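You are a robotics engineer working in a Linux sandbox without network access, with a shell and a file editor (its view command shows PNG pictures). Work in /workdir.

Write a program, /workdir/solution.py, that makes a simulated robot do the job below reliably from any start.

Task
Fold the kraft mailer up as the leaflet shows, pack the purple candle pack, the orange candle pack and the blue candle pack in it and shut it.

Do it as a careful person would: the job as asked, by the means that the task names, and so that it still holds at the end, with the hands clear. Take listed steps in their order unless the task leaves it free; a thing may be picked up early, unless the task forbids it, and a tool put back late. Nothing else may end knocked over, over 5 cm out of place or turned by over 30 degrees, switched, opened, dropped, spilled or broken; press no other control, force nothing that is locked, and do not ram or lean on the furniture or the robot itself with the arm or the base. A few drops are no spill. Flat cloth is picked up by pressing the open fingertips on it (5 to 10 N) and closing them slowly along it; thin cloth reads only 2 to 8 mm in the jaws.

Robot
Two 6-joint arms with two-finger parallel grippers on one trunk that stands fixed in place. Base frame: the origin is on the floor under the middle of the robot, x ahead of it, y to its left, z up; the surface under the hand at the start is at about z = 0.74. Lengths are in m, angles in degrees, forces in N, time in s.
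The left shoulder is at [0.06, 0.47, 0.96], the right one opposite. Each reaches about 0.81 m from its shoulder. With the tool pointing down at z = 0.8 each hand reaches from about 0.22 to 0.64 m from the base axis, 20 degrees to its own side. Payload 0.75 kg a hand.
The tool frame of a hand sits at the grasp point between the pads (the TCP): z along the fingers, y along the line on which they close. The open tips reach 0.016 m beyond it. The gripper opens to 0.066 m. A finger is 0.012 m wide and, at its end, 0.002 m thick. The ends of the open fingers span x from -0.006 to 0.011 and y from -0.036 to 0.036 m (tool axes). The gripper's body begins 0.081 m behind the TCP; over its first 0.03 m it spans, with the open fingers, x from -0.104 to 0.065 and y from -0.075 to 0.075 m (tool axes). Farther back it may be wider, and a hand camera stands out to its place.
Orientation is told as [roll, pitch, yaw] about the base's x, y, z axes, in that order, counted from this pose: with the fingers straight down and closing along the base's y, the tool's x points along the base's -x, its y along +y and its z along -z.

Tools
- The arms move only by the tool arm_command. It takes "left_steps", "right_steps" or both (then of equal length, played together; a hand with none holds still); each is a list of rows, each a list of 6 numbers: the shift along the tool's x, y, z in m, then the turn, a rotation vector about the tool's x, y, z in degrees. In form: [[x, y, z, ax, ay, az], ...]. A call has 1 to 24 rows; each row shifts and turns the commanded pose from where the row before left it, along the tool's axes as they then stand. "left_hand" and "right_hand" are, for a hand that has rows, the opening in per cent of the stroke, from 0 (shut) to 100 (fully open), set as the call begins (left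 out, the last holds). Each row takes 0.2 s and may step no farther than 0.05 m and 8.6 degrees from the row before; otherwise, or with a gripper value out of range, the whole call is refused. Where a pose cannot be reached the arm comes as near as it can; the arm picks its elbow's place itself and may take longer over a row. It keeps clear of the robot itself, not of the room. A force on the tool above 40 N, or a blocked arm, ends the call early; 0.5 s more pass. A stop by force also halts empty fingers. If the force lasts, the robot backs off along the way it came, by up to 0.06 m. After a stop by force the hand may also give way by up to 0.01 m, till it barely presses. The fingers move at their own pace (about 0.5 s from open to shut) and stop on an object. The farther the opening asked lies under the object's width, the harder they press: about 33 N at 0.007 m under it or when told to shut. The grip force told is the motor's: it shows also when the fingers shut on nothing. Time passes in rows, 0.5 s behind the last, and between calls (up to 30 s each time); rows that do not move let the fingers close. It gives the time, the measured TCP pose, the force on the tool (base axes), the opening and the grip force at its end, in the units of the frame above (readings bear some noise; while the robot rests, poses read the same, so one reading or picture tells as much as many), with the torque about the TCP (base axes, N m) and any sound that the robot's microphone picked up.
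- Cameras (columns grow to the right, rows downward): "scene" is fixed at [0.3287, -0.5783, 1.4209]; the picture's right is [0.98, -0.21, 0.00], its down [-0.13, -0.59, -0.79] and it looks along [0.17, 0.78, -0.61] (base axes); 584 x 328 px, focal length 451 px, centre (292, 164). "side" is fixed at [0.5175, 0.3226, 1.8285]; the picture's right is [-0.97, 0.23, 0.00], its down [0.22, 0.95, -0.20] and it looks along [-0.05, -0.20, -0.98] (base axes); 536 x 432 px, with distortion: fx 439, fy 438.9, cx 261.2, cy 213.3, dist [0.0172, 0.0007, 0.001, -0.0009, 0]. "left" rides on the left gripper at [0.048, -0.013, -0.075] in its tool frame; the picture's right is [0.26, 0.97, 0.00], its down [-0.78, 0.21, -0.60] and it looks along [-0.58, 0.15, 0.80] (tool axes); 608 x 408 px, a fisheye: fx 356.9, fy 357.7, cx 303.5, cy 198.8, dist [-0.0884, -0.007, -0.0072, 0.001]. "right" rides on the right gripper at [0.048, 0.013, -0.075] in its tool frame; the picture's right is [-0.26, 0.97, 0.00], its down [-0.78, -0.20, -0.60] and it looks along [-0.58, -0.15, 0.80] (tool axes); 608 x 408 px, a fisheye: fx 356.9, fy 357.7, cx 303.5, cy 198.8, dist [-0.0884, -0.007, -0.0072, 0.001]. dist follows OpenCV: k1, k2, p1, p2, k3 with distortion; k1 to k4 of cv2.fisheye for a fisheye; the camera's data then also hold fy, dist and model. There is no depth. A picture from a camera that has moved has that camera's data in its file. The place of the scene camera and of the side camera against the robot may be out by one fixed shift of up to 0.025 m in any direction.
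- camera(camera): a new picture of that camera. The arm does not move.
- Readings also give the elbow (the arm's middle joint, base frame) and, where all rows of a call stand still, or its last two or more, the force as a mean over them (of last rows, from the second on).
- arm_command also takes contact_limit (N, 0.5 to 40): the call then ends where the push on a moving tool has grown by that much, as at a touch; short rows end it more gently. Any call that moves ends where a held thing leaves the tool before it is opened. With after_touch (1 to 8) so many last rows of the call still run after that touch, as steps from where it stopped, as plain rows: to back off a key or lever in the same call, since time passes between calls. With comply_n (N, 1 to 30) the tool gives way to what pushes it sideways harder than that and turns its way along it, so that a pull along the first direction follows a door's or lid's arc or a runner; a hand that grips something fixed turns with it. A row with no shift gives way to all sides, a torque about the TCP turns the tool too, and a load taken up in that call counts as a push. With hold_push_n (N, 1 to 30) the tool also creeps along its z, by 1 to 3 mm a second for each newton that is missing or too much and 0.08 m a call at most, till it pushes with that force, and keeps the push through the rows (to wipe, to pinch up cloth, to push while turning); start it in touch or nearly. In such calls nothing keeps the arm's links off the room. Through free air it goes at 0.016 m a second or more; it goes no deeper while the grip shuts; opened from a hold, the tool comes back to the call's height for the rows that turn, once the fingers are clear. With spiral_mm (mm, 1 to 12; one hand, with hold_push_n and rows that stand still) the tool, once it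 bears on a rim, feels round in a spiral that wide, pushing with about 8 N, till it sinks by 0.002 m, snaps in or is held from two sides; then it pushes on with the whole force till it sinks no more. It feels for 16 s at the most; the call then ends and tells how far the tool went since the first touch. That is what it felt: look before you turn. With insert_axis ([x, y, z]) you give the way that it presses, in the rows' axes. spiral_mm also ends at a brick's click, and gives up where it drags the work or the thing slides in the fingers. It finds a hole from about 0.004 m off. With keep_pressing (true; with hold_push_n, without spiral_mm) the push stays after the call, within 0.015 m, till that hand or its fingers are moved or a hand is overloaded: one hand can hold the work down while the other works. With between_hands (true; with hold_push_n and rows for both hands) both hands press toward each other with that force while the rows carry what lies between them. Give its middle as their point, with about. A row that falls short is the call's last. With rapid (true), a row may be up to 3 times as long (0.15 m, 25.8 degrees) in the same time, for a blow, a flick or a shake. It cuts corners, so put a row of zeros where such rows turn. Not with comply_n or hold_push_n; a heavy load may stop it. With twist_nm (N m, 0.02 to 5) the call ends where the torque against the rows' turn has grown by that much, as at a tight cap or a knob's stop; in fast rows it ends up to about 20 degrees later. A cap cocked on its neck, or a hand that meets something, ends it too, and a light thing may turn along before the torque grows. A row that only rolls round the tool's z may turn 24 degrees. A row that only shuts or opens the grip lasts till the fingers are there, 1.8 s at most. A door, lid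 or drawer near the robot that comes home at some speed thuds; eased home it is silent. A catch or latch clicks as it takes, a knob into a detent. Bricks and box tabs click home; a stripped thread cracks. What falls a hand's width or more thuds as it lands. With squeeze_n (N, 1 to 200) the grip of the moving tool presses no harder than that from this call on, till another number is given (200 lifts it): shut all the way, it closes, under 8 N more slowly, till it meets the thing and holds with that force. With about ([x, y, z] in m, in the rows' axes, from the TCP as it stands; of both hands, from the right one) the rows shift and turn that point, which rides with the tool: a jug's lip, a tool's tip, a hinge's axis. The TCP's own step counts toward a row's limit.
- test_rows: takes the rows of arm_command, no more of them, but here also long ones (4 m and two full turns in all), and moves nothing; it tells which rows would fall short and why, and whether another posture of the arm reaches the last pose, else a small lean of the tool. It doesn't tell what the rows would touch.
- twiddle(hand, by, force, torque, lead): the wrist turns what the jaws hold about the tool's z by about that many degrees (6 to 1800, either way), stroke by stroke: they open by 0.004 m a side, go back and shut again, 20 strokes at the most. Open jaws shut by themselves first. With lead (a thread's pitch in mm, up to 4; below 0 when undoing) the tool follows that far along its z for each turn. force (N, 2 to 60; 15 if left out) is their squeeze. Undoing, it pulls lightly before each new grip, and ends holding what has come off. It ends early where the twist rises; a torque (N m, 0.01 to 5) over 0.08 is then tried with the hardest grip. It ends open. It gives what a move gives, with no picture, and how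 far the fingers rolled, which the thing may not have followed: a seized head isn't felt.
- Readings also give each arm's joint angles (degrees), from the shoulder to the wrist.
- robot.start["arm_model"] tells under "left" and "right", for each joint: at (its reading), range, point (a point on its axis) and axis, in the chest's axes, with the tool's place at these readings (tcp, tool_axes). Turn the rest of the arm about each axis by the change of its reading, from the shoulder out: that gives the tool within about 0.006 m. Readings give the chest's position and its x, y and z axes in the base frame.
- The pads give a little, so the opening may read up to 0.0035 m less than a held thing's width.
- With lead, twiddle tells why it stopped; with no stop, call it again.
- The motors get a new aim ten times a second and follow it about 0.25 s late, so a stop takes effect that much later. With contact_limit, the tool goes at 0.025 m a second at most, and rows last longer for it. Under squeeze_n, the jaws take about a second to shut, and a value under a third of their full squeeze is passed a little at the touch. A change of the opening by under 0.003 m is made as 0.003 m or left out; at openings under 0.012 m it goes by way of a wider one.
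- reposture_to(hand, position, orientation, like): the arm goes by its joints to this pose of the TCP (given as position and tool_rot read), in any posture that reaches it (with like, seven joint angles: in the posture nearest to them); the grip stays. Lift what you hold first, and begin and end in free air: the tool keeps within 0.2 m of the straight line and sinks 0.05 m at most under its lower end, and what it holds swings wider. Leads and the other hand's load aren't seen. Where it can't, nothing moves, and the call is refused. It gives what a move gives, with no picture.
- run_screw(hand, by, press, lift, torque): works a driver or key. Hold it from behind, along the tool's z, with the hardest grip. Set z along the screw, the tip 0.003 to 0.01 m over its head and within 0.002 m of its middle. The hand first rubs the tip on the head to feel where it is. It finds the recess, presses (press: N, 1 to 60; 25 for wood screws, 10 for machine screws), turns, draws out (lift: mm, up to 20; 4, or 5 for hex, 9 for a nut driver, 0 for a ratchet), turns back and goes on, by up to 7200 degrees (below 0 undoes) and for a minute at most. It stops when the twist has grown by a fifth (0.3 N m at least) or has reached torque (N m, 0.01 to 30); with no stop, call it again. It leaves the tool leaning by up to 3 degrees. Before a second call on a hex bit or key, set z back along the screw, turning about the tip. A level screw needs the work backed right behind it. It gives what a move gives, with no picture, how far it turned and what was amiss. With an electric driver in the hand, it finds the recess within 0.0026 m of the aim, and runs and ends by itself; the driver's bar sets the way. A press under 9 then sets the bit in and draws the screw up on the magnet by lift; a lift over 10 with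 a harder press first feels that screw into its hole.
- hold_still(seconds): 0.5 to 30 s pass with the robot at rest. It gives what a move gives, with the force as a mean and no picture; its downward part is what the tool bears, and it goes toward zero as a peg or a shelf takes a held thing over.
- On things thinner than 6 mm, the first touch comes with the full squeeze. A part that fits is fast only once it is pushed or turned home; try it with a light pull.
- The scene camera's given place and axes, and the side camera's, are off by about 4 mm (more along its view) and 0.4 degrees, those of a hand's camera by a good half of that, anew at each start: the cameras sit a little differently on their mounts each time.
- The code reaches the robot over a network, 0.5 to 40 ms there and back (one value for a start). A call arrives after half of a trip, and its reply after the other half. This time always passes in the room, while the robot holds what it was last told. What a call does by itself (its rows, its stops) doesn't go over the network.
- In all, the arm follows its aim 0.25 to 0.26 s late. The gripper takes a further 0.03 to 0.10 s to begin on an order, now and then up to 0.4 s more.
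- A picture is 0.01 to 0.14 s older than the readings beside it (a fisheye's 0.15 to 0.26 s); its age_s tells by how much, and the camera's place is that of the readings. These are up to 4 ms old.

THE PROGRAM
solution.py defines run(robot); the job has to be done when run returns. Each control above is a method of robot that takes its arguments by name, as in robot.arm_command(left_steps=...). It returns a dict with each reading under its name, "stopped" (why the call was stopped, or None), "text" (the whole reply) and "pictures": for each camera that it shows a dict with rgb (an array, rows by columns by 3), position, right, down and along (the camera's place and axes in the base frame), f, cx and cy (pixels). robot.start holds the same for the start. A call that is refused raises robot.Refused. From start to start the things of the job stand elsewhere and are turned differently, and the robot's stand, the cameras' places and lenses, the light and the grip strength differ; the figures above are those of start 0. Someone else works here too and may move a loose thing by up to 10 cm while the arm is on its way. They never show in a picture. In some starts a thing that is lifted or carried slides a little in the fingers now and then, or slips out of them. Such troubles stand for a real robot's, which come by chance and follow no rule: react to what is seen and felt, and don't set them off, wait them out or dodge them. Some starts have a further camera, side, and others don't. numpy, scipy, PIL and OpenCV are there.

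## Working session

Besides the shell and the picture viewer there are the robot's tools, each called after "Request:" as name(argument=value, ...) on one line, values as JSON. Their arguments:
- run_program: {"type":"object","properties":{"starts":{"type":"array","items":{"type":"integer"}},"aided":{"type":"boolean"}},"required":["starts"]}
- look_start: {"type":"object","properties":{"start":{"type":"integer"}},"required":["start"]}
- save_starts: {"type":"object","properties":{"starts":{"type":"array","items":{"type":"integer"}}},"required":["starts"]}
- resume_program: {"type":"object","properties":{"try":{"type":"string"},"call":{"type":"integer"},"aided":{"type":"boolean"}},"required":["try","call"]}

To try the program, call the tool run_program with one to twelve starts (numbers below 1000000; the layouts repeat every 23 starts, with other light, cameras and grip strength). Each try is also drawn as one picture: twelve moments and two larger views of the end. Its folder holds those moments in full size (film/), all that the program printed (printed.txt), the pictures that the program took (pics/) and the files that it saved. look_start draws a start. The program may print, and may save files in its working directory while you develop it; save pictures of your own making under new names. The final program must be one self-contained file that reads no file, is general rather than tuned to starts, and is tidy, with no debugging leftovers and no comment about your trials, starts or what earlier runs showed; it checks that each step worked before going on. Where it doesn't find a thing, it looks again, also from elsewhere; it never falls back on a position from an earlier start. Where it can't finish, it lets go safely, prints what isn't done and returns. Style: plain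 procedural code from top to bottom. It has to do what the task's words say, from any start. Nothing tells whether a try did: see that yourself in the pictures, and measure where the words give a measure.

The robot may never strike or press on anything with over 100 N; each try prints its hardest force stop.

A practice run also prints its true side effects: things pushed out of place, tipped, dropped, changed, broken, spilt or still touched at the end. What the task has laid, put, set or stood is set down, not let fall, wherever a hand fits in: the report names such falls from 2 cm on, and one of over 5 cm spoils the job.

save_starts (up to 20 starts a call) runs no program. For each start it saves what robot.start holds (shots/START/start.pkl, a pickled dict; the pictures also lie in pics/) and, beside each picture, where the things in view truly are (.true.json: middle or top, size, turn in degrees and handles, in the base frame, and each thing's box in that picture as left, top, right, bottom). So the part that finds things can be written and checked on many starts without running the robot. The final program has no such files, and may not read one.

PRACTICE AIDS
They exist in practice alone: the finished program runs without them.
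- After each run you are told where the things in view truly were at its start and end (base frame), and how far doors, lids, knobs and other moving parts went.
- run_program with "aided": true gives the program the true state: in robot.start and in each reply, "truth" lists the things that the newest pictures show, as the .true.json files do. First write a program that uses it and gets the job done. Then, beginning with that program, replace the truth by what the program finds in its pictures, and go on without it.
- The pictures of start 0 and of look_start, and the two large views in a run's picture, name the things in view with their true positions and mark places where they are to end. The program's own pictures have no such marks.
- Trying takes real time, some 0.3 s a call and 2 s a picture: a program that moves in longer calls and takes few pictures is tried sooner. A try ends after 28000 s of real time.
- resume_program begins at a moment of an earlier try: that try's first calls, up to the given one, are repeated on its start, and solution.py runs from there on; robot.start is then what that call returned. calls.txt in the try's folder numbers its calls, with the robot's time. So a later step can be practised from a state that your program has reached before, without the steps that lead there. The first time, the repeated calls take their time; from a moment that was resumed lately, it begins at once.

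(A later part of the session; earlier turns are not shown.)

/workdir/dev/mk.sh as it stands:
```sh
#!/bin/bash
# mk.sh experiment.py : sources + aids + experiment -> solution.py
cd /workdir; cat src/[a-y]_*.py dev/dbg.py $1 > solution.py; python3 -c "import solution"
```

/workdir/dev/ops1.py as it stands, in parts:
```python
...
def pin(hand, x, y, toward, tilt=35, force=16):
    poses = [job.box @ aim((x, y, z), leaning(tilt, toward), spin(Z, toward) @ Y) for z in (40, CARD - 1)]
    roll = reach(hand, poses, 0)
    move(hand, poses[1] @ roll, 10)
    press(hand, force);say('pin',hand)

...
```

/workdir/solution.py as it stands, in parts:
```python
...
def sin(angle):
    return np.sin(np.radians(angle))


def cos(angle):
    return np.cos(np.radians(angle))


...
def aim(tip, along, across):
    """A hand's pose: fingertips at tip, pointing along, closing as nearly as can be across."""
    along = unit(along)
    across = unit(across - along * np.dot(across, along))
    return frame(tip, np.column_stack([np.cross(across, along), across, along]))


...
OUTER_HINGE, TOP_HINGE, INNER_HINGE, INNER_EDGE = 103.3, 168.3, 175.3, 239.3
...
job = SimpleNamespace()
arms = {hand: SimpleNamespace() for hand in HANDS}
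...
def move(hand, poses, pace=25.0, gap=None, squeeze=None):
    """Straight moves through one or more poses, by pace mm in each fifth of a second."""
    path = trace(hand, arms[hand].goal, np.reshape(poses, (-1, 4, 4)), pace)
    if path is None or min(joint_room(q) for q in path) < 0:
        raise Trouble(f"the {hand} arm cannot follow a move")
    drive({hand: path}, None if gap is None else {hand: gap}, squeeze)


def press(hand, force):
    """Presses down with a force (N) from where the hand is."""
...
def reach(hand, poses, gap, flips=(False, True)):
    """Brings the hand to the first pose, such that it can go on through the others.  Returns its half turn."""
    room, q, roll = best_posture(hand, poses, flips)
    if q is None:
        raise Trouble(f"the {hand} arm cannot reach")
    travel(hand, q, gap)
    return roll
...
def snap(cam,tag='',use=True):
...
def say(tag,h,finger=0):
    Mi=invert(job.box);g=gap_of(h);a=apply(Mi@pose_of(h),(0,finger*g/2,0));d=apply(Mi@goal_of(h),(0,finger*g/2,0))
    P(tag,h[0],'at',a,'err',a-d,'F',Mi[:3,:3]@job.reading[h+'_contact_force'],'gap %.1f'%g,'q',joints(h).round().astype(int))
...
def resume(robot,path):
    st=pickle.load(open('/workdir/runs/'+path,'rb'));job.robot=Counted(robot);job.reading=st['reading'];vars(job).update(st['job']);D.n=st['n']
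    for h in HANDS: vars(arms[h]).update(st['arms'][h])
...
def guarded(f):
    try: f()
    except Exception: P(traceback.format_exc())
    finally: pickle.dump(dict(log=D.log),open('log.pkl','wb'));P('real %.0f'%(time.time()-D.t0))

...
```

```bash
cd /workdir && grep -n "tilt\|sc(" runs/009_start3/solution.py runs/010_start3/solution.py | cut -c1-200 | head -12; cat > dev/e6.py <<'EOF'

def run(robot):
    resume(robot,'026_start3/mark_a.pkl');guarded(go)
def scoop_pose(edge,outward,r,z,tilt,gap):
    along=-sin(tilt)*outward-cos(tilt)*Z;up=-cos(tilt)*outward+sin(tilt)*Z
    return job.box@aim(np.array(edge)+r*outward+z*Z+up*gap/2,along,up)
def go():
    h='left'
    pin('right',60,0,-20,42,22)
    edge=(-INNER_EDGE,0,0);o=-X
    for tilt,f,depth in((45,8,10),(45,15,10),(30,8,8),(52,8,12)):
        S=lambda r,z:scoop_pose(edge,o,r,z,tilt,20)
        roll=reach(h,[S(8,30),S(8,0),S(-10,0),S(-15,25)],20);fb=-1 if roll[1,1]>0 else 1
        move(h,S(8,1)@roll,10);press(h,f);say('down %d %d'%(tilt,f),h,fb)
        for r in (-2,-depth):
            move(h,S(r,1)@roll,4);say('in',h,fb)
        snap(h,'in',False)
        arms[h].push*=0;move(h,[S(-depth+2,4)@roll,S(-depth,20)@roll],5);say('up',h,fb);snap(h,'up',False)
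        move(h,[S(15,20)@roll,S(15,40)@roll]);snap('scene')
EOF
dev/mk.sh "dev/ops1.py dev/e6.py" && python3 dev/dry.py | cut -c1-150 | grep -E "Trou|repos|real|down|pin"
```

```text
runs/009_start3/solution.py:8:def sc(M,tip,tilt,az=90): return tool(M,tip,lean(tilt,az),-lean(tilt+90,az),LO)
runs/009_start3/solution.py:11:    b.sync('left',pin(120));b.sync('right',sc(M,(45,-125,100),40))
runs/009_start3/solution.py:12:    b.move(left=pin(20),right=sc(M,(45,-126,20),40),left_hand=0);b.say('hover','left');b.say('hover','right',tip=LO)
runs/009_start3/solution.py:13:    b.F['left']=np.array([0,0,-10.]);b.move(left=pin(3),right=sc(M,(45,-126,5),40),step=.006);b.say('pin','left');b.say('hover','right',tip=LO)
runs/009_start3/solution.py:14:    b.F['right']=np.array([0,0,-4.]);b.move(right=sc(M,(45,-126,0),40),step=.003);b.say('touch','right',tip=LO)
runs/009_start3/solution.py:17:    b.F['right']*=0;b.move(right=sc(M,(45,-126,z0+.8),40),step=.003);b.say('up','right',tip=LO)
runs/009_start3/solution.py:19:        b.move(right=sc(M,(45,y,z0+.8),40),step=.003);b.say('in','right',tip=LO)
runs/009_start3/solution.py:22:        b.move(right=sc(M,(45,-54-r*np.cos(np.radians(a)),z0+.8+r*np.sin(np.radians(a))),40),step=.003);b.say('rise','right',tip=LO);b.snap('right','rise')
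runs/010_start3/solution.py:8:def sc(M,tip,tilt,az=90): return tool(M,tip,lean(tilt,az),-lean(tilt+90,az),LO)
runs/010_start3/solution.py:12:    b.sync('left',pin(120));b.sync('right',sc(M,(45,-125,100),40))
runs/010_start3/solution.py:13:    b.move(left=pin(20),right=sc(M,(45,-123,20),40),left_hand=0)
runs/010_start3/solution.py:16:    for tilt,f in((40,2),(25,2),(10,2)):
    pin('right',60,0,-20,42,22)
  File "/workdir/solution.py", line 647, in pin
    raise Trouble(f"the {hand} arm cannot reach")
solution.Trouble: the right arm cannot reach
#41 t51 real 0
```

```bash
cd /workdir && ls . src dev runs | head -120 && cat src/a_geom.py
```

```text
.:
dev
geo.py
m1.png
m2.png
m3.png
pics
runs
shots
solution.py
src
start0

dev:
__pycache__
c1.py
c2.py
c3.py
c4.py
cam.py
chk.py
dbg.py
dry.py
e1.py
e2.py
e3.py
e4.py
e5.py
e6.py
lib.py
mk.sh
mont.py
ops1.py
t1.py
t2.py
t3.py
t4.py
t5.py
t6.py
t7.py
t8.py
vis.py

runs:
003_start0
004_start3
005_start12
005_start22
005_start3
006_start3
007_start3
008_start3
009_start3
010_start3
011_start3
012_start3
013_start3
014_start3
015_start3
016_start3
017_start3
018_start3
019_start3
020_start3
021_start3
022_start3
023_start3
024_start3
025_start3
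026_start3
027_start3
028_start3

src:
a_geom.py
b_motion.py
"""Folds a kraft mailer, packs three candle packs in it and shuts it.

Lengths are in mm and angles in degrees unless a name says otherwise.  A pose is a 4 x 4 matrix.
A hand's pose is that of the point between its fingertips, with the tool's axes.
"""
from types import SimpleNamespace

import cv2
import numpy as np
from scipy import ndimage
from scipy.optimize import least_squares
from scipy.spatial import cKDTree
from scipy.spatial.transform import Rotation

TABLE = 740.0
HANDS = ("left", "right")
X, Y, Z = np.eye(3)


class Trouble(Exception):
    """A step cannot be done, or did not work."""


# ---------------------------------------------------------------- geometry

def sin(angle):
    return np.sin(np.radians(angle))


def cos(angle):
    return np.cos(np.radians(angle))


def unit(vector):
    vector = np.asarray(vector, float)
    return vector / np.linalg.norm(vector, axis=-1, keepdims=True)


def wrap(angle):
    return (angle + 180) % 360 - 180


def frame(place=(0, 0, 0), axes=np.eye(3)):
    pose = np.eye(4)
    pose[:3, :3] = axes
    pose[:3, 3] = place
    return pose


def shift(x=0, y=0, z=0):
    return frame((x, y, z))


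def spin(axis, angle):
    """Matrix of a turn about a unit axis."""
    k = np.array([[0, -axis[2], axis[1]], [axis[2], 0, -axis[0]], [-axis[1], axis[0], 0]])
    return np.eye(3) + sin(angle) * k + (1 - cos(angle)) * k @ k


def turn(axis, angle, through=(0, 0, 0)):
    axes = spin(axis, angle)
    return frame(through - axes @ through, axes)


def invert(pose):
    return frame(-pose[:3, :3].T @ pose[:3, 3], pose[:3, :3].T)


def apply(pose, points):
    return np.asarray(points, float) @ pose[:3, :3].T + pose[:3, 3]


def on_table(x, y, yaw):
    return frame((x, y, TABLE), spin(Z, yaw))


def yaw_of(pose):
    return np.degrees(np.arctan2(pose[1, 0], pose[0, 0]))


def rotation_between(a, b):
    return Rotation.from_matrix(a[:3, :3].T @ b[:3, :3]).as_rotvec(degrees=True)


def blend(a, b, share):
    axes = a[:3, :3] @ Rotation.from_rotvec(share * rotation_between(a, b), degrees=True).as_matrix()
    return frame(a[:3, 3] + share * (b[:3, 3] - a[:3, 3]), axes)


def steps_between(a, b, length, angle):
    return max(np.linalg.norm(b[:3, 3] - a[:3, 3]) / length, np.linalg.norm(rotation_between(a, b)) / angle)


def aim(tip, along, across):
    """A hand's pose: fingertips at tip, pointing along, closing as nearly as can be across."""
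    along = unit(along)
    across = unit(across - along * np.dot(across, along))
    return frame(tip, np.column_stack([np.cross(across, along), across, along]))


def leaning(tilt, toward):
    """The direction of fingers whose hand leans by tilt toward the given azimuth."""
    return np.array([-sin(tilt) * cos(toward), -sin(tilt) * sin(toward), -cos(tilt)])


# ---------------------------------------------------------------- the arms

SHOULDER = {"left": np.array([60.0, 470, 960]), "right": np.array([60.0, -470, 960])}
JOINT_SIGN = {"left": np.array([-1, 1, 1, -1, 1, -1]), "right": np.ones(6)}
JOINT_RANGE = np.array([[-175, 175], [-104, 70], [18, 178], [-175, 175], [-105, 126], [-175, 175]])
UPPER_ARM = np.array([59.5, 0, 300])
FOREARM = 300.0
TIP = np.array([2.0, 0, 18])  # from the tool's grasp point
HAND_LENGTH = np.array([0, 0, 200.0]) + TIP
DOWN = np.diag([-1.0, 1, -1])
OPEN = 66.0


def arm_links(hand, q):
    """The hand's pose, and a point on and the direction of each joint's axis."""
    r1 = spin(Z, q[0])
    r2 = r1 @ spin(Y, q[1])
    r3 = r2 @ spin(Y, q[2])
    r4 = r3 @ spin(Z, q[3])
    r5 = r4 @ spin(Y, q[4])
    r6 = r5 @ spin(Z, q[5])
    elbow = SHOULDER[hand] + r2 @ UPPER_ARM
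    wrist = elbow + FOREARM * r3[:, 2]
    points = np.array([SHOULDER[hand], SHOULDER[hand], elbow, wrist, wrist, wrist])
    axes = np.array([r1[:, 2], r2[:, 1], r3[:, 1], r4[:, 2], r5[:, 1], r6[:, 2]])
    return frame(wrist + r6 @ HAND_LENGTH, r6), points, axes


def forward(hand, q):
    return arm_links(hand, q)[0]


def postures(hand, pose):
    """The two sets of joint angles, one for each way to bend the wrist, that give a pose."""
    wrist = apply(pose, -HAND_LENGTH) - SHOULDER[hand]
    upper = np.linalg.norm(UPPER_ARM)
    kink = np.arctan2(UPPER_ARM[0], UPPER_ARM[2])
    c = (wrist @ wrist - upper ** 2 - FOREARM ** 2) / (2 * upper * FOREARM)
    if abs(c) > 1:
        return []
    bend = np.arccos(c)
    pitch = np.arctan2(np.hypot(*wrist[:2]), wrist[2]) - np.arctan2(FOREARM * np.sin(bend), upper + FOREARM * c)
    arm = np.degrees([np.arctan2(wrist[1], wrist[0]), pitch - kink, bend + kink])
    w = (spin(Z, arm[0]) @ spin(Y, arm[1] + arm[2])).T @ pose[:3, :3]
    return [np.r_[arm, np.degrees([np.arctan2(s * w[1, 2], s * w[0, 2]), s * np.arccos(np.clip(w[2, 2], -1, 1)),
                                   np.arctan2(s * w[2, 1], -s * w[2, 0])])] for s in (1, -1)]


def nearest_posture(hand, pose, near):
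    found = [near + wrap(q - near) for q in postures(hand, pose)]
    return min(found, key=lambda q: np.abs(q - near).sum()) if found else None


def joint_room(q):
    """How far a posture is from the joints' stops and from a straight wrist."""
    return min((q - JOINT_RANGE[:, 0]).min(), (JOINT_RANGE[:, 1] - q).min(), 2 * (abs(q[4]) - 5))


def hand_blocks():
    """The hand as boxes (lowest corner, highest corner), and the finger that each moves with."""
    blocks = [((-24, -76, -120), (18, 76, -90), 0), ((-37, -45, -153), (23, 45, -118), 0),
              ((-108, -23, -158), (-57, 23, -106), 0), ((-62, -25, -158), (-22, 25, -122), 0),
              ((15, -28, -118), (64, 28, -88), 0), ((-27, -35, -243), (23, 35, -153), 0)]
    for finger in (1, -1):
        for back in range(10, 100, 10):
            flare = min(68, back - 3)
            near, far = sorted([finger * 0.09 * (back - 10), finger * (2 + 0.37 * flare)])
            blocks.append(((-5 - 0.42 * flare, near, -back), (5 + 0.28 * flare, far, 10 - back), finger))
    return [np.array(column, float) for column in zip(*blocks)]


BLOCK_LOW, BLOCK_HIGH, BLOCK_FINGER = hand_blocks()
CORNERS = np.array([[i, j, k] for i in (0, 1) for j in (0, 1) for k in (0, 1)])


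def blocks_at(gap, skip):
    """The hand's boxes at an opening, without the last skip mm of the fingers."""
    keep = BLOCK_HIGH[:, 2] <= -skip
    offset = np.outer(BLOCK_FINGER * gap / 2, Y)
    return (BLOCK_LOW + offset)[keep], (BLOCK_HIGH + offset)[keep]


def hand_clearance(pose, gap, points, skip=0):
    """The least distance from the hand to some points; below 0 where they are inside it."""
    low, high = blocks_at(gap, skip)
    local = apply(invert(pose), points)[:, None]
    outside = np.maximum(low - local, local - high)
    return (np.linalg.norm(np.maximum(outside, 0), axis=2) + np.minimum(outside.max(2), 0)).min()


def hand_corners(pose, gap, skip=0):
    low, high = blocks_at(gap, skip)
    return apply(pose, (low[:, None] + CORNERS * (high - low)[:, None]).reshape(-1, 3))


def arm_points(hand, q, gap):
    """Points on the hand and the forearm."""
    pose, joints, axes = arm_links(hand, q)
    ring = [side * 33 * axes[4] + up * 24 * np.cross(axes[3], axes[4]) for side in (-1, 1) for up in (-1, 1)]
    forearm = [joints[3] - back * axes[3] + offset for back in range(0, 300, 25) for offset in ring]
    return np.vstack([hand_corners(pose, gap), forearm])


# ---------------------------------------------------------------- the mailer
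# Its frame has the origin on the table under the middle of the base, x to the right and y toward the lid.
# A panel's own frame is that of the flat blank with z = 0 in the middle of the card.

CARD = 3.0
WALL_HINGE, LID_HINGE, TUCK_HINGE = 54.0, 118.7, 225.0
EAR_HINGE, WING_HINGE = 99.8, 92.0
OUTER_HINGE, TOP_HINGE, INNER_HINGE, INNER_EDGE = 103.3, 168.3, 175.3, 239.3
SIDES = {"left": -1, "right": 1}
ENDS = {"front": -1, "back": 1}


def mirrored(half):
    return half + [(-x, y) for x, y in reversed(half)]


def mailer_panels():
    """Each panel's parent, a point on its hinge, the way that it points from there, and its outline."""
    panels = {
        "base": (None, None, None, mirrored([(OUTER_HINGE, -54), (OUTER_HINGE, 54)])),
        "front": ("base", -WALL_HINGE * Y, -Y, mirrored([(3, -108.5), (9, -113), (12, -119), (99, -119), (99, -54)])),
        "back": ("base", WALL_HINGE * Y, Y, mirrored([(99, 54), (99, LID_HINGE)])),
        "lid": ("back", LID_HINGE * Y, Y, mirrored([(WING_HINGE, LID_HINGE), (WING_HINGE, TUCK_HINGE)])),
        "tuck": ("lid", TUCK_HINGE * Y, Y, mirrored([(88, TUCK_HINGE), (88, 266), (84.5, 277), (77, 283), (70, 284.5)])),
    }
    ear = [(EAR_HINGE, 57.3), (145.5, 57.3), (149, 61), (149, 101.5), (127, 115.7), (EAR_HINGE, 117.7)]
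    wing = [(92, 121), (110, 126.5), (125, 138), (137, 151), (149, 168), (149, 199.5), (92, 220.5)]
    for side, s in SIDES.items():
        for end, e in ENDS.items():
            panels[f"{side} {end} ear"] = (end, s * EAR_HINGE * X, s * X, [(s * x, e * y) for x, y in ear])
        panels[f"{side} wing"] = ("lid", s * WING_HINGE * X, s * X, [(s * x, y) for x, y in wing])
        for name, parent, near, far, wide, narrow in (
                ("outer", "base", OUTER_HINGE, TOP_HINGE, 55.3, 55.3),
                ("top", f"{side} outer", TOP_HINGE, INNER_HINGE, 53, 52),
                ("inner", f"{side} top", INNER_HINGE, INNER_EDGE, 51.6, 48)):
            outline = [(s * near, -wide), (s * far, -narrow), (s * far, narrow), (s * near, wide)]
            panels[f"{side} {name}"] = (parent, s * near * X, s * X, outline)
    return panels


PANELS = mailer_panels()


def panel_frame(name, folds):
    """A panel's pose in the mailer's frame, given the angle of each fold that is not flat."""
    parent, hinge, outward, _ = PANELS[name]
    if parent is None:
        return shift(z=CARD / 2)
    return panel_frame(parent, folds) @ turn(np.cross(outward, Z), folds.get(name, 0), hinge)


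def panel_samples(name, spacing=6.0):
    outline = np.array(PANELS[name][3], np.float32)
    xs, ys = (np.arange(low + 2, high, spacing) for low, high in zip(outline.min(0), outline.max(0)))
    points = [(x, y) for x in xs for y in ys if cv2.pointPolygonTest(outline, (float(x), float(y)), False) > 0]
    for a, b in zip(outline, np.roll(outline, -1, 0)):
        points += list(np.linspace(a, b, int(np.linalg.norm(b - a) / spacing) + 1, endpoint=False))
    return np.column_stack([points, np.zeros(len(points))])


SAMPLES = {name: panel_samples(name) for name in PANELS}


def mailer_points(folds, without=()):
    return np.vstack([apply(panel_frame(name, folds), SAMPLES[name]) for name in PANELS if name not in without])
```

```bash
cd /workdir && cat src/b_motion.py dev/dbg.py dev/ops1.py dev/mk.sh
```

```text
# ---------------------------------------------------------------- moving the arms
# The joints are soft, rub, and are read with an offset.  Each command therefore leads the wanted
# angles by what friction, weight and the wanted push take up.

STIFFNESS = np.array([110, 230, 230, 50, 100, 13.0])  # N m per radian
HALF_TURN = turn(Z, 180)

job = SimpleNamespace()
arms = {hand: SimpleNamespace() for hand in HANDS}


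def begin(robot):
    job.robot, job.reading = robot, robot.start
    job.box, job.folds, job.obstacles = None, {}, []
    for hand, arm in arms.items():
        arm.offset, arm.push, arm.load = np.zeros(6), np.zeros(3), None
        restart(hand)


def restart(hand):
    """Takes the place where the hand is for the place where it was told to be."""
    arm = arms[hand]
    arm.told, arm.goal, arm.lead = pose_read(hand), joints(hand), np.zeros(6)


def pose_read(hand):
    axes = Rotation.from_euler("xyz", job.reading[hand + "_tool_rot"], degrees=True).as_matrix() @ DOWN
    return frame(1000 * np.array(job.reading[hand + "_position"]), axes) @ frame(TIP)


def joints(hand):
    """The true joint angles."""
    read = np.array(job.reading[hand + "_joint angles"])[[0, 1, 3, 4, 5, 6]] * JOINT_SIGN[hand]
    if abs(read[4]) > 10:
        read = nearest_posture(hand, pose_read(hand), read)
    return read + arms[hand].offset


def pose_of(hand):
    return forward(hand, joints(hand))


def goal_of(hand):
    return forward(hand, arms[hand].goal)


def gap_of(hand):
    return 1000 * job.reading[hand + "_finger_gap"]


def friction_band(hand, q):
    """The leads at which each joint begins to move backward and forward."""
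    pose, points, axes = arm_links(hand, q)
    masses = [(0.8, 0.3 * points[1] + 0.7 * points[2], 2), (0.7, (points[2] + points[3]) / 2, 4),
              (0.3, points[3] + 40 * pose[:3, 2], 5), (0.6, points[3] + 110 * pose[:3, 2] - 15 * pose[:3, 0], 6)]
    load = np.zeros(6)
    for mass, place, borne_by in masses:
        load[:borne_by] += -9.81e-3 * mass * (np.cross(place - points, Z) * axes).sum(1)[:borne_by]
    middle = np.array([0, -0.53, 0.40, -0.05, 0.06, 0]) + np.array([0, -0.119, -0.225, -0.66, -0.51, 0.86]) * load
    width = np.array([0.23, -0.06, 0.25, 0.05, 0.03, 0.34]) + np.array([0, 0.097, 0.036, 0.35, 0.21, -1]) * abs(load)
    return middle - np.maximum(width, 0), middle + np.maximum(width, 0)


def command_for(hand, q):
    """The pose to ask for so that the joints come to q."""
    arm = arms[hand]
    arm.lead = np.clip(arm.lead + 4 * (q - arm.goal), *friction_band(hand, q))
    arm.goal = q
    pose, points, axes = arm_links(hand, q)
    torque = np.cross(axes, pose[:3, 3] - points) @ arm.push / 1000
    return forward(hand, q - arm.offset + arm.lead + np.degrees(torque / STIFFNESS))


def rows_between(a, b, count):
    a, b = a @ frame(-TIP), b @ frame(-TIP)
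    turning = list(rotation_between(a, b) / count)
    return [[float(value) for value in list(blend(a, b, i / count)[:3, :3].T @ (b[:3, 3] - a[:3, 3]) / count / 1000) + turning]
            for i in range(count)]


def call(**arguments):
    job.reading = job.robot.arm_command(**arguments)
    if job.reading["stopped"]:
        for hand in HANDS:
            arms[hand].push = np.zeros(3)
            restart(hand)
        raise Trouble("the arm was stopped: " + job.reading["stopped"])


def drive(paths, gaps=None, squeeze=None):
    """Plays lists of joint angles, one list for each hand that moves, and sets openings."""
    rows = {hand: [] for hand in paths}
    for step in zip(*paths.values()):
        asked = {hand: command_for(hand, q) for hand, q in zip(paths, step)}
        count = int(max(steps_between(arms[hand].told, asked[hand], 46, 8.4) for hand in paths)) + 1
        for hand in paths:
            rows[hand] += rows_between(arms[hand].told, asked[hand], count)
            arms[hand].told = asked[hand]
    options = {hand + "_hand": float(np.clip(100 * gap / OPEN, 0, 100)) for hand, gap in (gaps or {}).items()}
    if squeeze:
        options["squeeze_n"] = squeeze
    count = len(next(iter(rows.values())))
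    for first in range(0, count, 24):
        call(**{hand + "_steps": rows[hand][first:first + 24] for hand in rows}, **options)


def grip(hand, gap, squeeze=200):
    call(**{hand + "_steps": [[0] * 6] * 2, hand + "_hand": float(np.clip(100 * gap / OPEN, 0, 100))}, squeeze_n=squeeze)
    return gap_of(hand)


def trace(hand, q, poses, pace=25.0):
    """Joint angles that lead from q along straight lines through the poses; None where the arm can't."""
    path = []
    for target in poses:
        start, share = forward(hand, q), 0.0
        stride = 1 / max(1, np.ceil(steps_between(start, target, pace, min(8, pace / 3.5))))
        while share < 1 - 1e-6:
            for part in (1, 0.5, 0.25, 0.1):
                ahead = min(1, share + part * stride)
                found = nearest_posture(hand, blend(start, target, ahead), q)
                if found is None:
                    return None
                if np.abs(found - q).max() < 14:
                    break
            q, share = found, ahead
            path.append(q)
    return path


def move(hand, poses, pace=25.0, gap=None, squeeze=None):
    """Straight moves through one or more poses, by pace mm in each fifth of a second."""
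    path = trace(hand, arms[hand].goal, np.reshape(poses, (-1, 4, 4)), pace)
    if path is None or min(joint_room(q) for q in path) < 0:
        raise Trouble(f"the {hand} arm cannot follow a move")
    drive({hand: path}, None if gap is None else {hand: gap}, squeeze)


def press(hand, force):
    """Presses down with a force (N) from where the hand is."""
    arm = arms[hand]
    wanted = 0.8 * force
    for _ in range(3):
        rows = []
        for push in np.linspace(-arm.push[2], wanted, 2 + int(abs(wanted + arm.push[2]) / 4))[1:]:
            arm.push = -push * Z
            asked = command_for(hand, arm.goal)
            rows, arm.told = rows + rows_between(arm.told, asked, 1), asked
        call(**{hand + "_steps": rows})
        missing = force - job.reading[hand + "_contact_force"][2]
        if abs(missing) < 0.15 * force:
            return
        wanted = np.clip(wanted + 0.8 * missing, 0.3 * force, 2 * force)


def settle(hand, within=0.8):
    """Takes out what friction has left between the hand and its goal."""
    arm = arms[hand]
    for _ in range(3):
        miss = arm.goal - joints(hand)
        if np.linalg.norm(goal_of(hand)[:3, 3] - pose_of(hand)[:3, 3]) < within:
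            return
        low, high = friction_band(hand, arm.goal)
        edge = 0.1 * (high - low)
        moved = np.where(miss > 0, np.maximum(arm.lead + miss, high - edge), np.minimum(arm.lead + miss, low + edge))
        arm.lead = np.where(np.abs(miss) < 0.05, arm.lead, moved)
        asked = forward(hand, arm.goal - arm.offset + arm.lead)
        rows, arm.told = rows_between(arm.told, asked, 2), asked
        call(**{hand + "_steps": rows})


# ---------------------------------------------------------------- finding a way

def other(hand):
    return HANDS[hand == "left"]


def room_around(hand, q, gap, points):
    """The least distance of the hand and forearm from the table, the robot's stand, the other arm and the points."""
    pose = forward(hand, q)
    own = arm_points(hand, q, gap)
    if arms[hand].load is not None:
        own = np.vstack([own, apply(pose, arms[hand].load)])
    partner = other(hand)
    theirs = arm_points(partner, arms[partner].goal, gap_of(partner))
    near = np.vstack([points.data, theirs])
    near = near[np.linalg.norm(near - apply(pose, (0, 0, -100)), axis=1) < 190]
    return min(own[:, 2].min() - TABLE, np.maximum(own[:, 0] - 195, own[:, 2] - 835).min(),
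               points.query(own)[0].min(), cKDTree(theirs).query(own)[0].min() - 15,
               hand_clearance(pose, gap, near) if len(near) else 100)


def surroundings():
    points = [np.array([[2000.0, 0, 0]])] + job.obstacles
    if job.box is not None:
        points.append(apply(job.box, mailer_points(job.folds)))
    return cKDTree(np.vstack(points))


def joint_line(hand, a, b):
    count = max(1, int(np.ceil(np.abs(b - a).max() / 8)), int(np.ceil(steps_between(forward(hand, a), forward(hand, b), 36, 8))))
    return list(np.linspace(a, b, count + 1)[1:])


def way_points(hand, q):
    """Postures from which to leave or reach q: itself, then ever farther up and back."""
    pose = forward(hand, q)
    home = unit((SHOULDER[hand] - pose[:3, 3]) * (1, 1, 0))
    found = [q]
    for distance in (50, 100, 160, 230):
        for direction in (Z, -pose[:3, 2], unit(Z + home)):
            higher = nearest_posture(hand, frame(distance * direction) @ pose, q)
            if higher is not None and joint_room(higher) > 0 and np.abs(higher - q).max() < 100:
                found.append(higher)
    return found


def find_way(hand, target, gap):
    """Postures by which the arm gets to the target without touching anything."""
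    start, points = arms[hand].goal, surroundings()
    ends = [room_around(hand, q, gap, points) for q in (start, target)]

    def free(a, b, wanted):
        line = joint_line(hand, a, b)
        return all(room_around(hand, line[i], gap, points) > wanted for i in np.argsort(np.abs(np.linspace(-1, 1, len(line)))))

    for margin in (25, 12, 5):
        outs = [q for q in way_points(hand, start) if q is start or free(start, q, min(margin, ends[0] - 2))]
        ins = [q for q in way_points(hand, target) if q is target or free(target, q, min(margin, ends[1] - 2))]
        pairs = [(a, b) for a in outs for b in ins]
        pairs.sort(key=lambda pair: np.abs(np.diff([start, *pair, target], axis=0))[:, :3].sum())
        for a, b in pairs:
            if free(a, b, min([margin] + [room - 2 for room, q, end in zip(ends, (a, b), (start, target)) if q is end])):
                return [q for q in (a, b) if q is not start and q is not target] + [target]
    raise Trouble(f"the {hand} arm finds no free way")


def reposture(hand, q):
    """Goes to a posture by the joints.  After it the pose that the robot was told is known exactly."""
    arm = arms[hand]
    read = q - arm.offset
    tool = forward(hand, read) @ frame(-TIP)
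    job.reading = job.robot.reposture_to(
        hand=hand, position=(tool[:3, 3] / 1000).tolist(), like=np.insert(read * JOINT_SIGN[hand], 2, 0).tolist(),
        orientation=Rotation.from_matrix(tool[:3, :3] @ DOWN).as_euler("xyz", degrees=True).tolist())
    arm.told, arm.goal, arm.lead = forward(hand, read), joints(hand), q - joints(hand)


def travel(hand, target, gap):
    """Takes the hand through free air to a posture."""
    arm = arms[hand]
    arm.push = np.zeros(3)
    gaps = None if arm.load is not None else {hand: gap}
    path = []
    for q in find_way(hand, target, max(gap, gap_of(hand))):
        last = path[-1] if path else arm.goal
        if last[4] * q[4] > 0:
            path += joint_line(hand, last, q)
            continue
        drive({hand: path or [arm.goal]}, gaps)
        path = []
        reposture(hand, q)
    drive({hand: path or [target]}, gaps)


def best_posture(hand, poses, flips=(False, True)):
    """For a row of poses: the room that the joints have, the first posture, and the hand's half turn if any."""
    best = (-np.inf, -np.inf, None, None)
    for flip in flips:
        roll = HALF_TURN if flip else np.eye(4)
        for q in postures(hand, poses[0] @ roll):
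            path = trace(hand, q, [pose @ roll for pose in poses], 40)
            if path is None:
                continue
            room = min(joint_room(p) for p in path)
            for p in path[::2]:
                points = arm_points(hand, p, 0)
                room = min(room, np.maximum(points[:, 0] - 195, points[:, 2] - 835).min(),
                           hand_corners(forward(hand, p), 0, 60)[:, 2].min() - TABLE)
            score = min(room, 12) - np.abs(q - arms[hand].goal).max() / 40
            if room > 0 and score > best[0]:
                best = (score, room, q, roll)
    return best[1:]


def reach(hand, poses, gap, flips=(False, True)):
    """Brings the hand to the first pose, such that it can go on through the others.  Returns its half turn."""
    room, q, roll = best_posture(hand, poses, flips)
    if q is None:
        raise Trouble(f"the {hand} arm cannot reach")
    travel(hand, q, gap)
    return roll
# development aids, appended to the sources
import pickle,time,sys,traceback
np.set_printoptions(precision=1,suppress=True,linewidth=200)
OFF={3:{'left':[-0.5,-0.1,0.1,0.2,-1.4,0.3],'right':[0.6,0.3,-0.2,-2.2,0.9,-1.1]},22:{'left':[-1.3,.8,-.5,4.5,.6,.7],'right':[1.4,.1,-.3,-2.2,-1.7,.3]},12:{'left':[-.2,-.2,.2,-1.3,-2.3,-2],'right':[-1.1,-.1,-.1,3.2,-.1,2.1]}}
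D=SimpleNamespace(n=0,log=[],out=None,t0=time.time())
def P(*a):
    if D.out is None: D.out=open('out.txt','w')
    print('#%d t%.0f'%(D.n,job.reading['clock']),*a,file=D.out,flush=True)
class Counted:
    def __init__(s,r): s.r=r;s.start=r.start;s.Refused=r.Refused
    def __getattr__(s,k):
        def f(**kw):
            r=getattr(s.r,k)(**kw);D.n+=1
            if k!='camera':
                e=[l for l in r['text'].split('\n') if l and not l.startswith(('left','right','chest','clock','truth','stops so'))]
                if e or r['stopped']: P('  !!',k,r['stopped'],e)
            return r
        return f
def short(k): return {'left':'L','right':'R'}.get(k.split()[0],'')+''.join(w[:2] for w in k.split() if w not in SIDES)
def tname(n):
    n=n[13:].replace('outer wall','outer').replace('inner wall','inner').replace('wall top','top').replace(' wall','').replace('lid wing','wing').replace('tuck flap','tuck')
    return n
def snap(cam,tag='',use=True):
    r=job.robot.camera(camera=cam);tr=r.get('truth') or []
    D.log.append(dict(tag=tag,cam=cam,pic=r['pictures'][cam],truth=tr,q={h:joints(h) for h in HANDS},gap={h:gap_of(h) for h in HANDS},off={h:arms[h].offset.copy() for h in HANDS},box=job.box,folds=dict(job.folds)))
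    m=[t for t in tr if t['name']=='kraft mailer'];f={tname(t['name']):t['now'] for t in tr if 'now' in t and t['name'].startswith('kraft')}
    P('[%d]'%(len(D.log)-1),tag,cam,m and (m[0]['centre'],m[0]['yaw'],m[0]['tilt']),{short(k):round(v) for k,v in f.items() if abs(v)>.5})
    if use:
        if m: job.box=on_table(1000*m[0]['centre'][0],1000*m[0]['centre'][1],m[0]['yaw'])
        job.folds.update(f)
    return r
def say(tag,h,finger=0):
    Mi=invert(job.box);g=gap_of(h);a=apply(Mi@pose_of(h),(0,finger*g/2,0));d=apply(Mi@goal_of(h),(0,finger*g/2,0))
    P(tag,h[0],'at',a,'err',a-d,'F',Mi[:3,:3]@job.reading[h+'_contact_force'],'gap %.1f'%g,'q',joints(h).round().astype(int))
def mark(name):
    st=dict(n=D.n,job={k:v for k,v in vars(job).items() if k not in('robot','reading')},arms={h:vars(arms[h]) for h in HANDS},reading={k:v for k,v in job.reading.items() if k not in('pictures','truth')})
    pickle.dump(st,open('mark_%s.pkl'%name,'wb'));P('MARK',name)
def resume(robot,path):
    st=pickle.load(open('/workdir/runs/'+path,'rb'));job.robot=Counted(robot);job.reading=st['reading'];vars(job).update(st['job']);D.n=st['n']
    for h in HANDS: vars(arms[h]).update(st['arms'][h])
def fresh(robot,s):
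    begin(Counted(robot))
    for h in HANDS: arms[h].offset=np.array(OFF[s][h],float);restart(h)
    tr=robot.start['truth'];m=[t for t in tr if t['name']=='kraft mailer'][0];job.box=on_table(1000*m['centre'][0],1000*m['centre'][1],m['yaw'])
    r=[t for t in tr if t['name']=='order rack']
    if r: job.obstacles=[apply(on_table(1000*r[0]['centre'][0],1000*r[0]['centre'][1],r[0]['yaw']),[(x,y,z) for x in range(-60,61,15) for y in range(-100,101,20) for z in(10,35,60,85)])]
def guarded(f):
    try: f()
    except Exception: P(traceback.format_exc())
    finally: pickle.dump(dict(log=D.log),open('log.pkl','wb'));P('real %.0f'%(time.time()-D.t0))

def parkboth():
    for h,y in(('left',400),('right',-300)): reposture(h,postures(h,aim((340,y,960),-Z,Y))[0])

def edge_pose(inner, outward, gap, angle):
    return job.box @ turn(np.cross(outward, Z), angle, inner) @ aim(inner + outward * gap / 2, -Z, outward)

def lift_edge(hand, edge, outward, spare=4, force=22, squeeze=4, top=56):
    inner = np.array(edge, float) - (OPEN - spare) * outward + CARD * Z
    roll = reach(hand, [edge_pose(inner + 40 * Z, outward, OPEN, -2)] + [edge_pose(inner, outward, OPEN, a) for a in (-2, 30, top)], OPEN)
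    fb = -1 if roll[1, 1] > 0 else 1
    move(hand, edge_pose(inner + 8 * Z, outward, OPEN, -2) @ roll, 15);settle(hand);say('hover',hand,fb)
    move(hand, edge_pose(inner - Z, outward, OPEN, -2) @ roll, 6)
    press(hand, force);say('press %.0f'%arms[hand].push[2],hand,fb)
    gap = grip(hand, 0, squeeze);say('squeeze',hand,fb)
    inner = apply(invert(job.box) @ pose_of(hand) @ roll, (0, -gap / 2, 0)) * (1, 1, 0) + CARD * Z
    for a, pace in ((6, 7), (15, 10), (35, 12), (top, 12)):
        move(hand, edge_pose(inner, outward, gap, a) @ roll, pace);say('rot%d'%a,hand,fb)
        if a in(top,): snap(hand,'rot%d'%a,False)
    move(hand, edge_pose(inner, outward, gap, 35) @ roll, 25)
    move(hand, edge_pose(inner, outward, OPEN, 35) @ roll, 20, gap=OPEN, squeeze=200)
    move(hand, edge_pose(inner, outward, OPEN, 10) @ roll, 25)
    arms[hand].push = np.zeros(3)
    move(hand, [edge_pose(inner + z * Z, outward, OPEN, 10) @ roll for z in (4, 15)], 10);snap(hand,'off',False)
    move(hand, edge_pose(inner + 50 * Z, outward, OPEN, 10) @ roll)
    snap(hand,'free')

def pin(hand, x, y, toward, tilt=35, force=16):
    poses = [job.box @ aim((x, y, z), leaning(tilt, toward), spin(Z, toward) @ Y) for z in (40, CARD - 1)]
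    roll = reach(hand, poses, 0)
    move(hand, poses[1] @ roll, 10)
    press(hand, force);say('pin',hand)

def unpin(hand,up=40):
    arms[hand].push = np.zeros(3)
    move(hand, shift(z=up) @ goal_of(hand))

def drag(hand, spot, by):
    a = job.box @ aim((*spot, CARD - 1), -Z, X)
    b = shift(*by) @ a
    roll = reach(hand, [shift(z=30) @ a, a, b], OPEN)
    move(hand, a @ roll, 10); press(hand, 12);say('drag',hand); move(hand, b @ roll, 20); unpin(hand)
    job.box = shift(*by) @ job.box

def on_panel(name, folds, hold, box=None):
    return (job.box if box is None else box) @ panel_frame(name, {**job.folds, **folds}) @ hold
#!/bin/bash
# mk.sh experiment.py : sources + aids + experiment -> solution.py
cd /workdir; cat src/[a-y]_*.py dev/dbg.py $1 > solution.py; python3 -c "import solution"
```

```bash
cd /workdir && cat dev/e4.py dev/e6.py dev/chk.py dev/dry.py dev/mont.py
```

```text
def run(robot):
    fresh(robot,3);guarded(go)
def go():
    h='left';parkboth()
    for i in range(3):
        d=np.array([375,265])-job.box[:2,3]
        if np.linalg.norm(d)>20: drag(h,(-70,0),d*1.2);snap('scene','dragged')
    lift_edge(h,(-149,184,0),-X,squeeze=4)
    job.folds.setdefault('left wing',26);e=job.folds['left wing']
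    mark('a')
    g=aim((-132,172,0),(sin(76),-cos(76),0),Z)
    at=on_panel('left wing',{},g);at=job.box@turn(Y,38-e,apply(invert(job.box),at[:3,3]))@invert(job.box)@at
    S=on_table(380,240,-88)
    sched=((0,45),(15,50),(30,45),(50,35),(70,20),(100,5),(118,0),(132,0),(144,0))
    sw=[on_panel('left wing',{'back':a,'left wing':b},g,S) for a,b in sched]
    poses=[at@shift(z=-40),at,on_panel('left wing',{'left wing':45},g)]+sw
    P(best_posture(h,poses)[:2])
    roll=reach(h,poses,26)
    move(h,at@roll,12);P(grip(h,0))
    move(h,[p@roll for p in poses[2:4]],20);job.box=S;snap(h,'moved')
    mark('held')
    sw=[on_panel('left wing',{'back':a,'left wing':b},g) for a,b in sched]
    pin('right',80,-20,0,42)
    move(h,[p@roll for p in sw[1:4]],20);snap('scene','50',False)
    move(h,[p@roll for p in sw[4:7]],20);snap('scene','118',False);say('pin','right')
    arms['right'].push*=0;move('right',[shift(z=8)@goal_of('right'),shift(z=15)@goal_of('right')@shift(z=-120)]);snap('scene','unpinned',False)
    move(h,[p@roll for p in sw[7:]],20);snap('scene','144');snap('side');snap('right');say('end',h)
    mark('swung')

def run(robot):
    resume(robot,'026_start3/mark_a.pkl');guarded(go)
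def scoop_pose(edge,outward,r,z,tilt,gap):
    along=-sin(tilt)*outward-cos(tilt)*Z;up=-cos(tilt)*outward+sin(tilt)*Z
    return job.box@aim(np.array(edge)+r*outward+z*Z+up*gap/2,along,up)
def go():
    h='left'
    pin('right',60,0,-20,42,22)
    edge=(-INNER_EDGE,0,0);o=-X
    for tilt,f,depth in((45,8,10),(45,15,10),(30,8,8),(52,8,12)):
        S=lambda r,z:scoop_pose(edge,o,r,z,tilt,20)
        roll=reach(h,[S(8,30),S(8,0),S(-10,0),S(-15,25)],20);fb=-1 if roll[1,1]>0 else 1
        move(h,S(8,1)@roll,10);press(h,f);say('down %d %d'%(tilt,f),h,fb)
        for r in (-2,-depth):
            move(h,S(r,1)@roll,4);say('in',h,fb)
        snap(h,'in',False)
        arms[h].push*=0;move(h,[S(-depth+2,4)@roll,S(-depth,20)@roll],5);say('up',h,fb);snap(h,'up',False)
        move(h,[S(15,20)@roll,S(15,40)@roll]);snap('scene')
import sys;sys.path.insert(0,'/workdir/src')
from a_geom import *
np.set_printoptions(precision=1,suppress=True,linewidth=200)
FLIP=turn(Z,180)
def dense(poses,length=25,angle=6):
    out=[poses[0]]
    for b in poses[1:]:
        a=out[-1];n=max(1,int(np.ceil(steps_between(a,b,length,angle))))
        out+=[blend(a,b,(i+1)/n) for i in range(n)]
    return out
def room(hand,poses):
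    best=(-99,None)
    for q in postures(hand,poses[0]):
        qs=[q]
        for p in poses[1:]:
            q=nearest_posture(hand,p,q)
            if q is None: break
            qs.append(q)
        else:
            r=min(joint_room(q) for q in qs)
            # platform
            for q in qs[::3]:
                P=arm_points(hand,q,30);d=np.maximum(P[:,0]-195,P[:,2]-835).min();r=min(r,d)
            if r>best[0]: best=(r,qs)
    return best
def scan(hand,poses,xs=(340,380,420,460),ys=(100,170,240,300),yaws=range(-180,180,30),flips=(0,1)):
    poses=dense(poses,40,12)
    print('yaw   '+' | '.join(' '.join('%3d'%x for x in xs) for y in ys),' y=',ys)
    for yaw in yaws:
        print('%4d  '%yaw+' | '.join(' '.join((lambda v:'%3d'%v if v>0 else '  .')(max(room(hand,[on_table(x,y,yaw)@p@(FLIP if f else np.eye(4)) for p in poses])[0] for f in flips)) for x in xs) for y in ys))
def clear(pose,gap,folds,without=(),skip=0):
    d={n:hand_clearance(pose,gap,apply(panel_frame(n,folds),SAMPLES[n]),skip) for n in PANELS if n not in without}
    n=min(d,key=d.get);return '%5.0f %-16s tab %4.0f'%(d[n],n,hand_corners(pose,gap,30)[:,2].min())
"""dry run of solution.py: kinematics only"""
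import sys,os,pickle;sys.path.insert(0,'/workdir');os.makedirs('/tmp/dry',exist_ok=True);os.chdir('/tmp/dry')
import solution as S,numpy as np,time
from scipy.spatial.transform import Rotation as Rot
class Dry:
    Refused=Exception
    def __init__(s,st):
        s.start=pickle.load(open('/workdir/shots/%d/start.pkl'%st,'rb'));sys.path.insert(0,'/workdir/dev');import cam
        s.start['truth']=list(cam.truth(st).values());s.r={k:v for k,v in s.start.items() if k not in('pictures','truth')}
    def reply(s,dt):
        r=dict(S.job.reading);r.pop('pictures',0);r['clock']=r['clock']+dt;r['stopped']=None;r['text']=''
        for h in S.HANDS:
            q=S.arms[h].goal-S.arms[h].offset if not hasattr(s,'like') or s.like[0]!=h else s.like[1];p=S.forward(h,q)@S.frame(-S.TIP)
            r[h+'_position']=p[:3,3]/1000;r[h+'_tool_rot']=Rot.from_matrix(p[:3,:3]@S.DOWN).as_euler('xyz',degrees=True);r[h+'_joint angles']=np.insert(q*S.JOINT_SIGN[h],2,0)
        s.__dict__.pop('like',0);return r
    def arm_command(s,**k):
        n=len(k.get('left_steps') or k.get('right_steps'));r=s.reply(.5+.2*n)
        for h in S.HANDS:
            if h+'_hand' in k: r[h+'_finger_gap']=k[h+'_hand']*.00066 if k[h+'_hand'] or k.get('squeeze_n',200)>10 else .06
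            for row in k.get(h+'_steps',[]): assert np.linalg.norm(row[:3])<=.05 and np.linalg.norm(row[3:])<=8.6,row
        return r
    def reposture_to(s,hand,like,**k):
        s.like=(hand,np.array(like)[[0,1,3,4,5,6]]*S.JOINT_SIGN[hand]);S.P('reposture',hand);return s.reply(3)
    def hold_still(s,seconds): return s.reply(seconds)
    def camera(s,camera): return dict(pictures={camera:s.start['pictures'].get(camera)},truth=[])
S.D.dry=True
S.run(Dry(int(sys.argv[1]) if len(sys.argv)>1 else 3));print(open('/tmp/dry/out.txt').read())
import sys;sys.path.insert(0,'/workdir/dev')
from vis import *
d=sys.argv[1];d=sorted(glob.glob('/workdir/runs/%03d_*'%int(d)))[0] if d.isdigit() else d
L=pickle.load(open(d+'/log.pkl','rb'))['log']
idx=eval(sys.argv[2]) if len(sys.argv)>2 else range(len(L))
ims=[]
for i in idx:
    im=L[i]['pic']['rgb'].copy();cv2.putText(im,'%d %s'%(i,L[i]['tag']),(5,20),0,.7,(255,0,0),2);ims.append(im)
montage(ims,'/workdir/m1.png',cols=int(sys.argv[3]) if len(sys.argv)>3 else 3,scale=float(sys.argv[4]) if len(sys.argv)>4 else .8)
```

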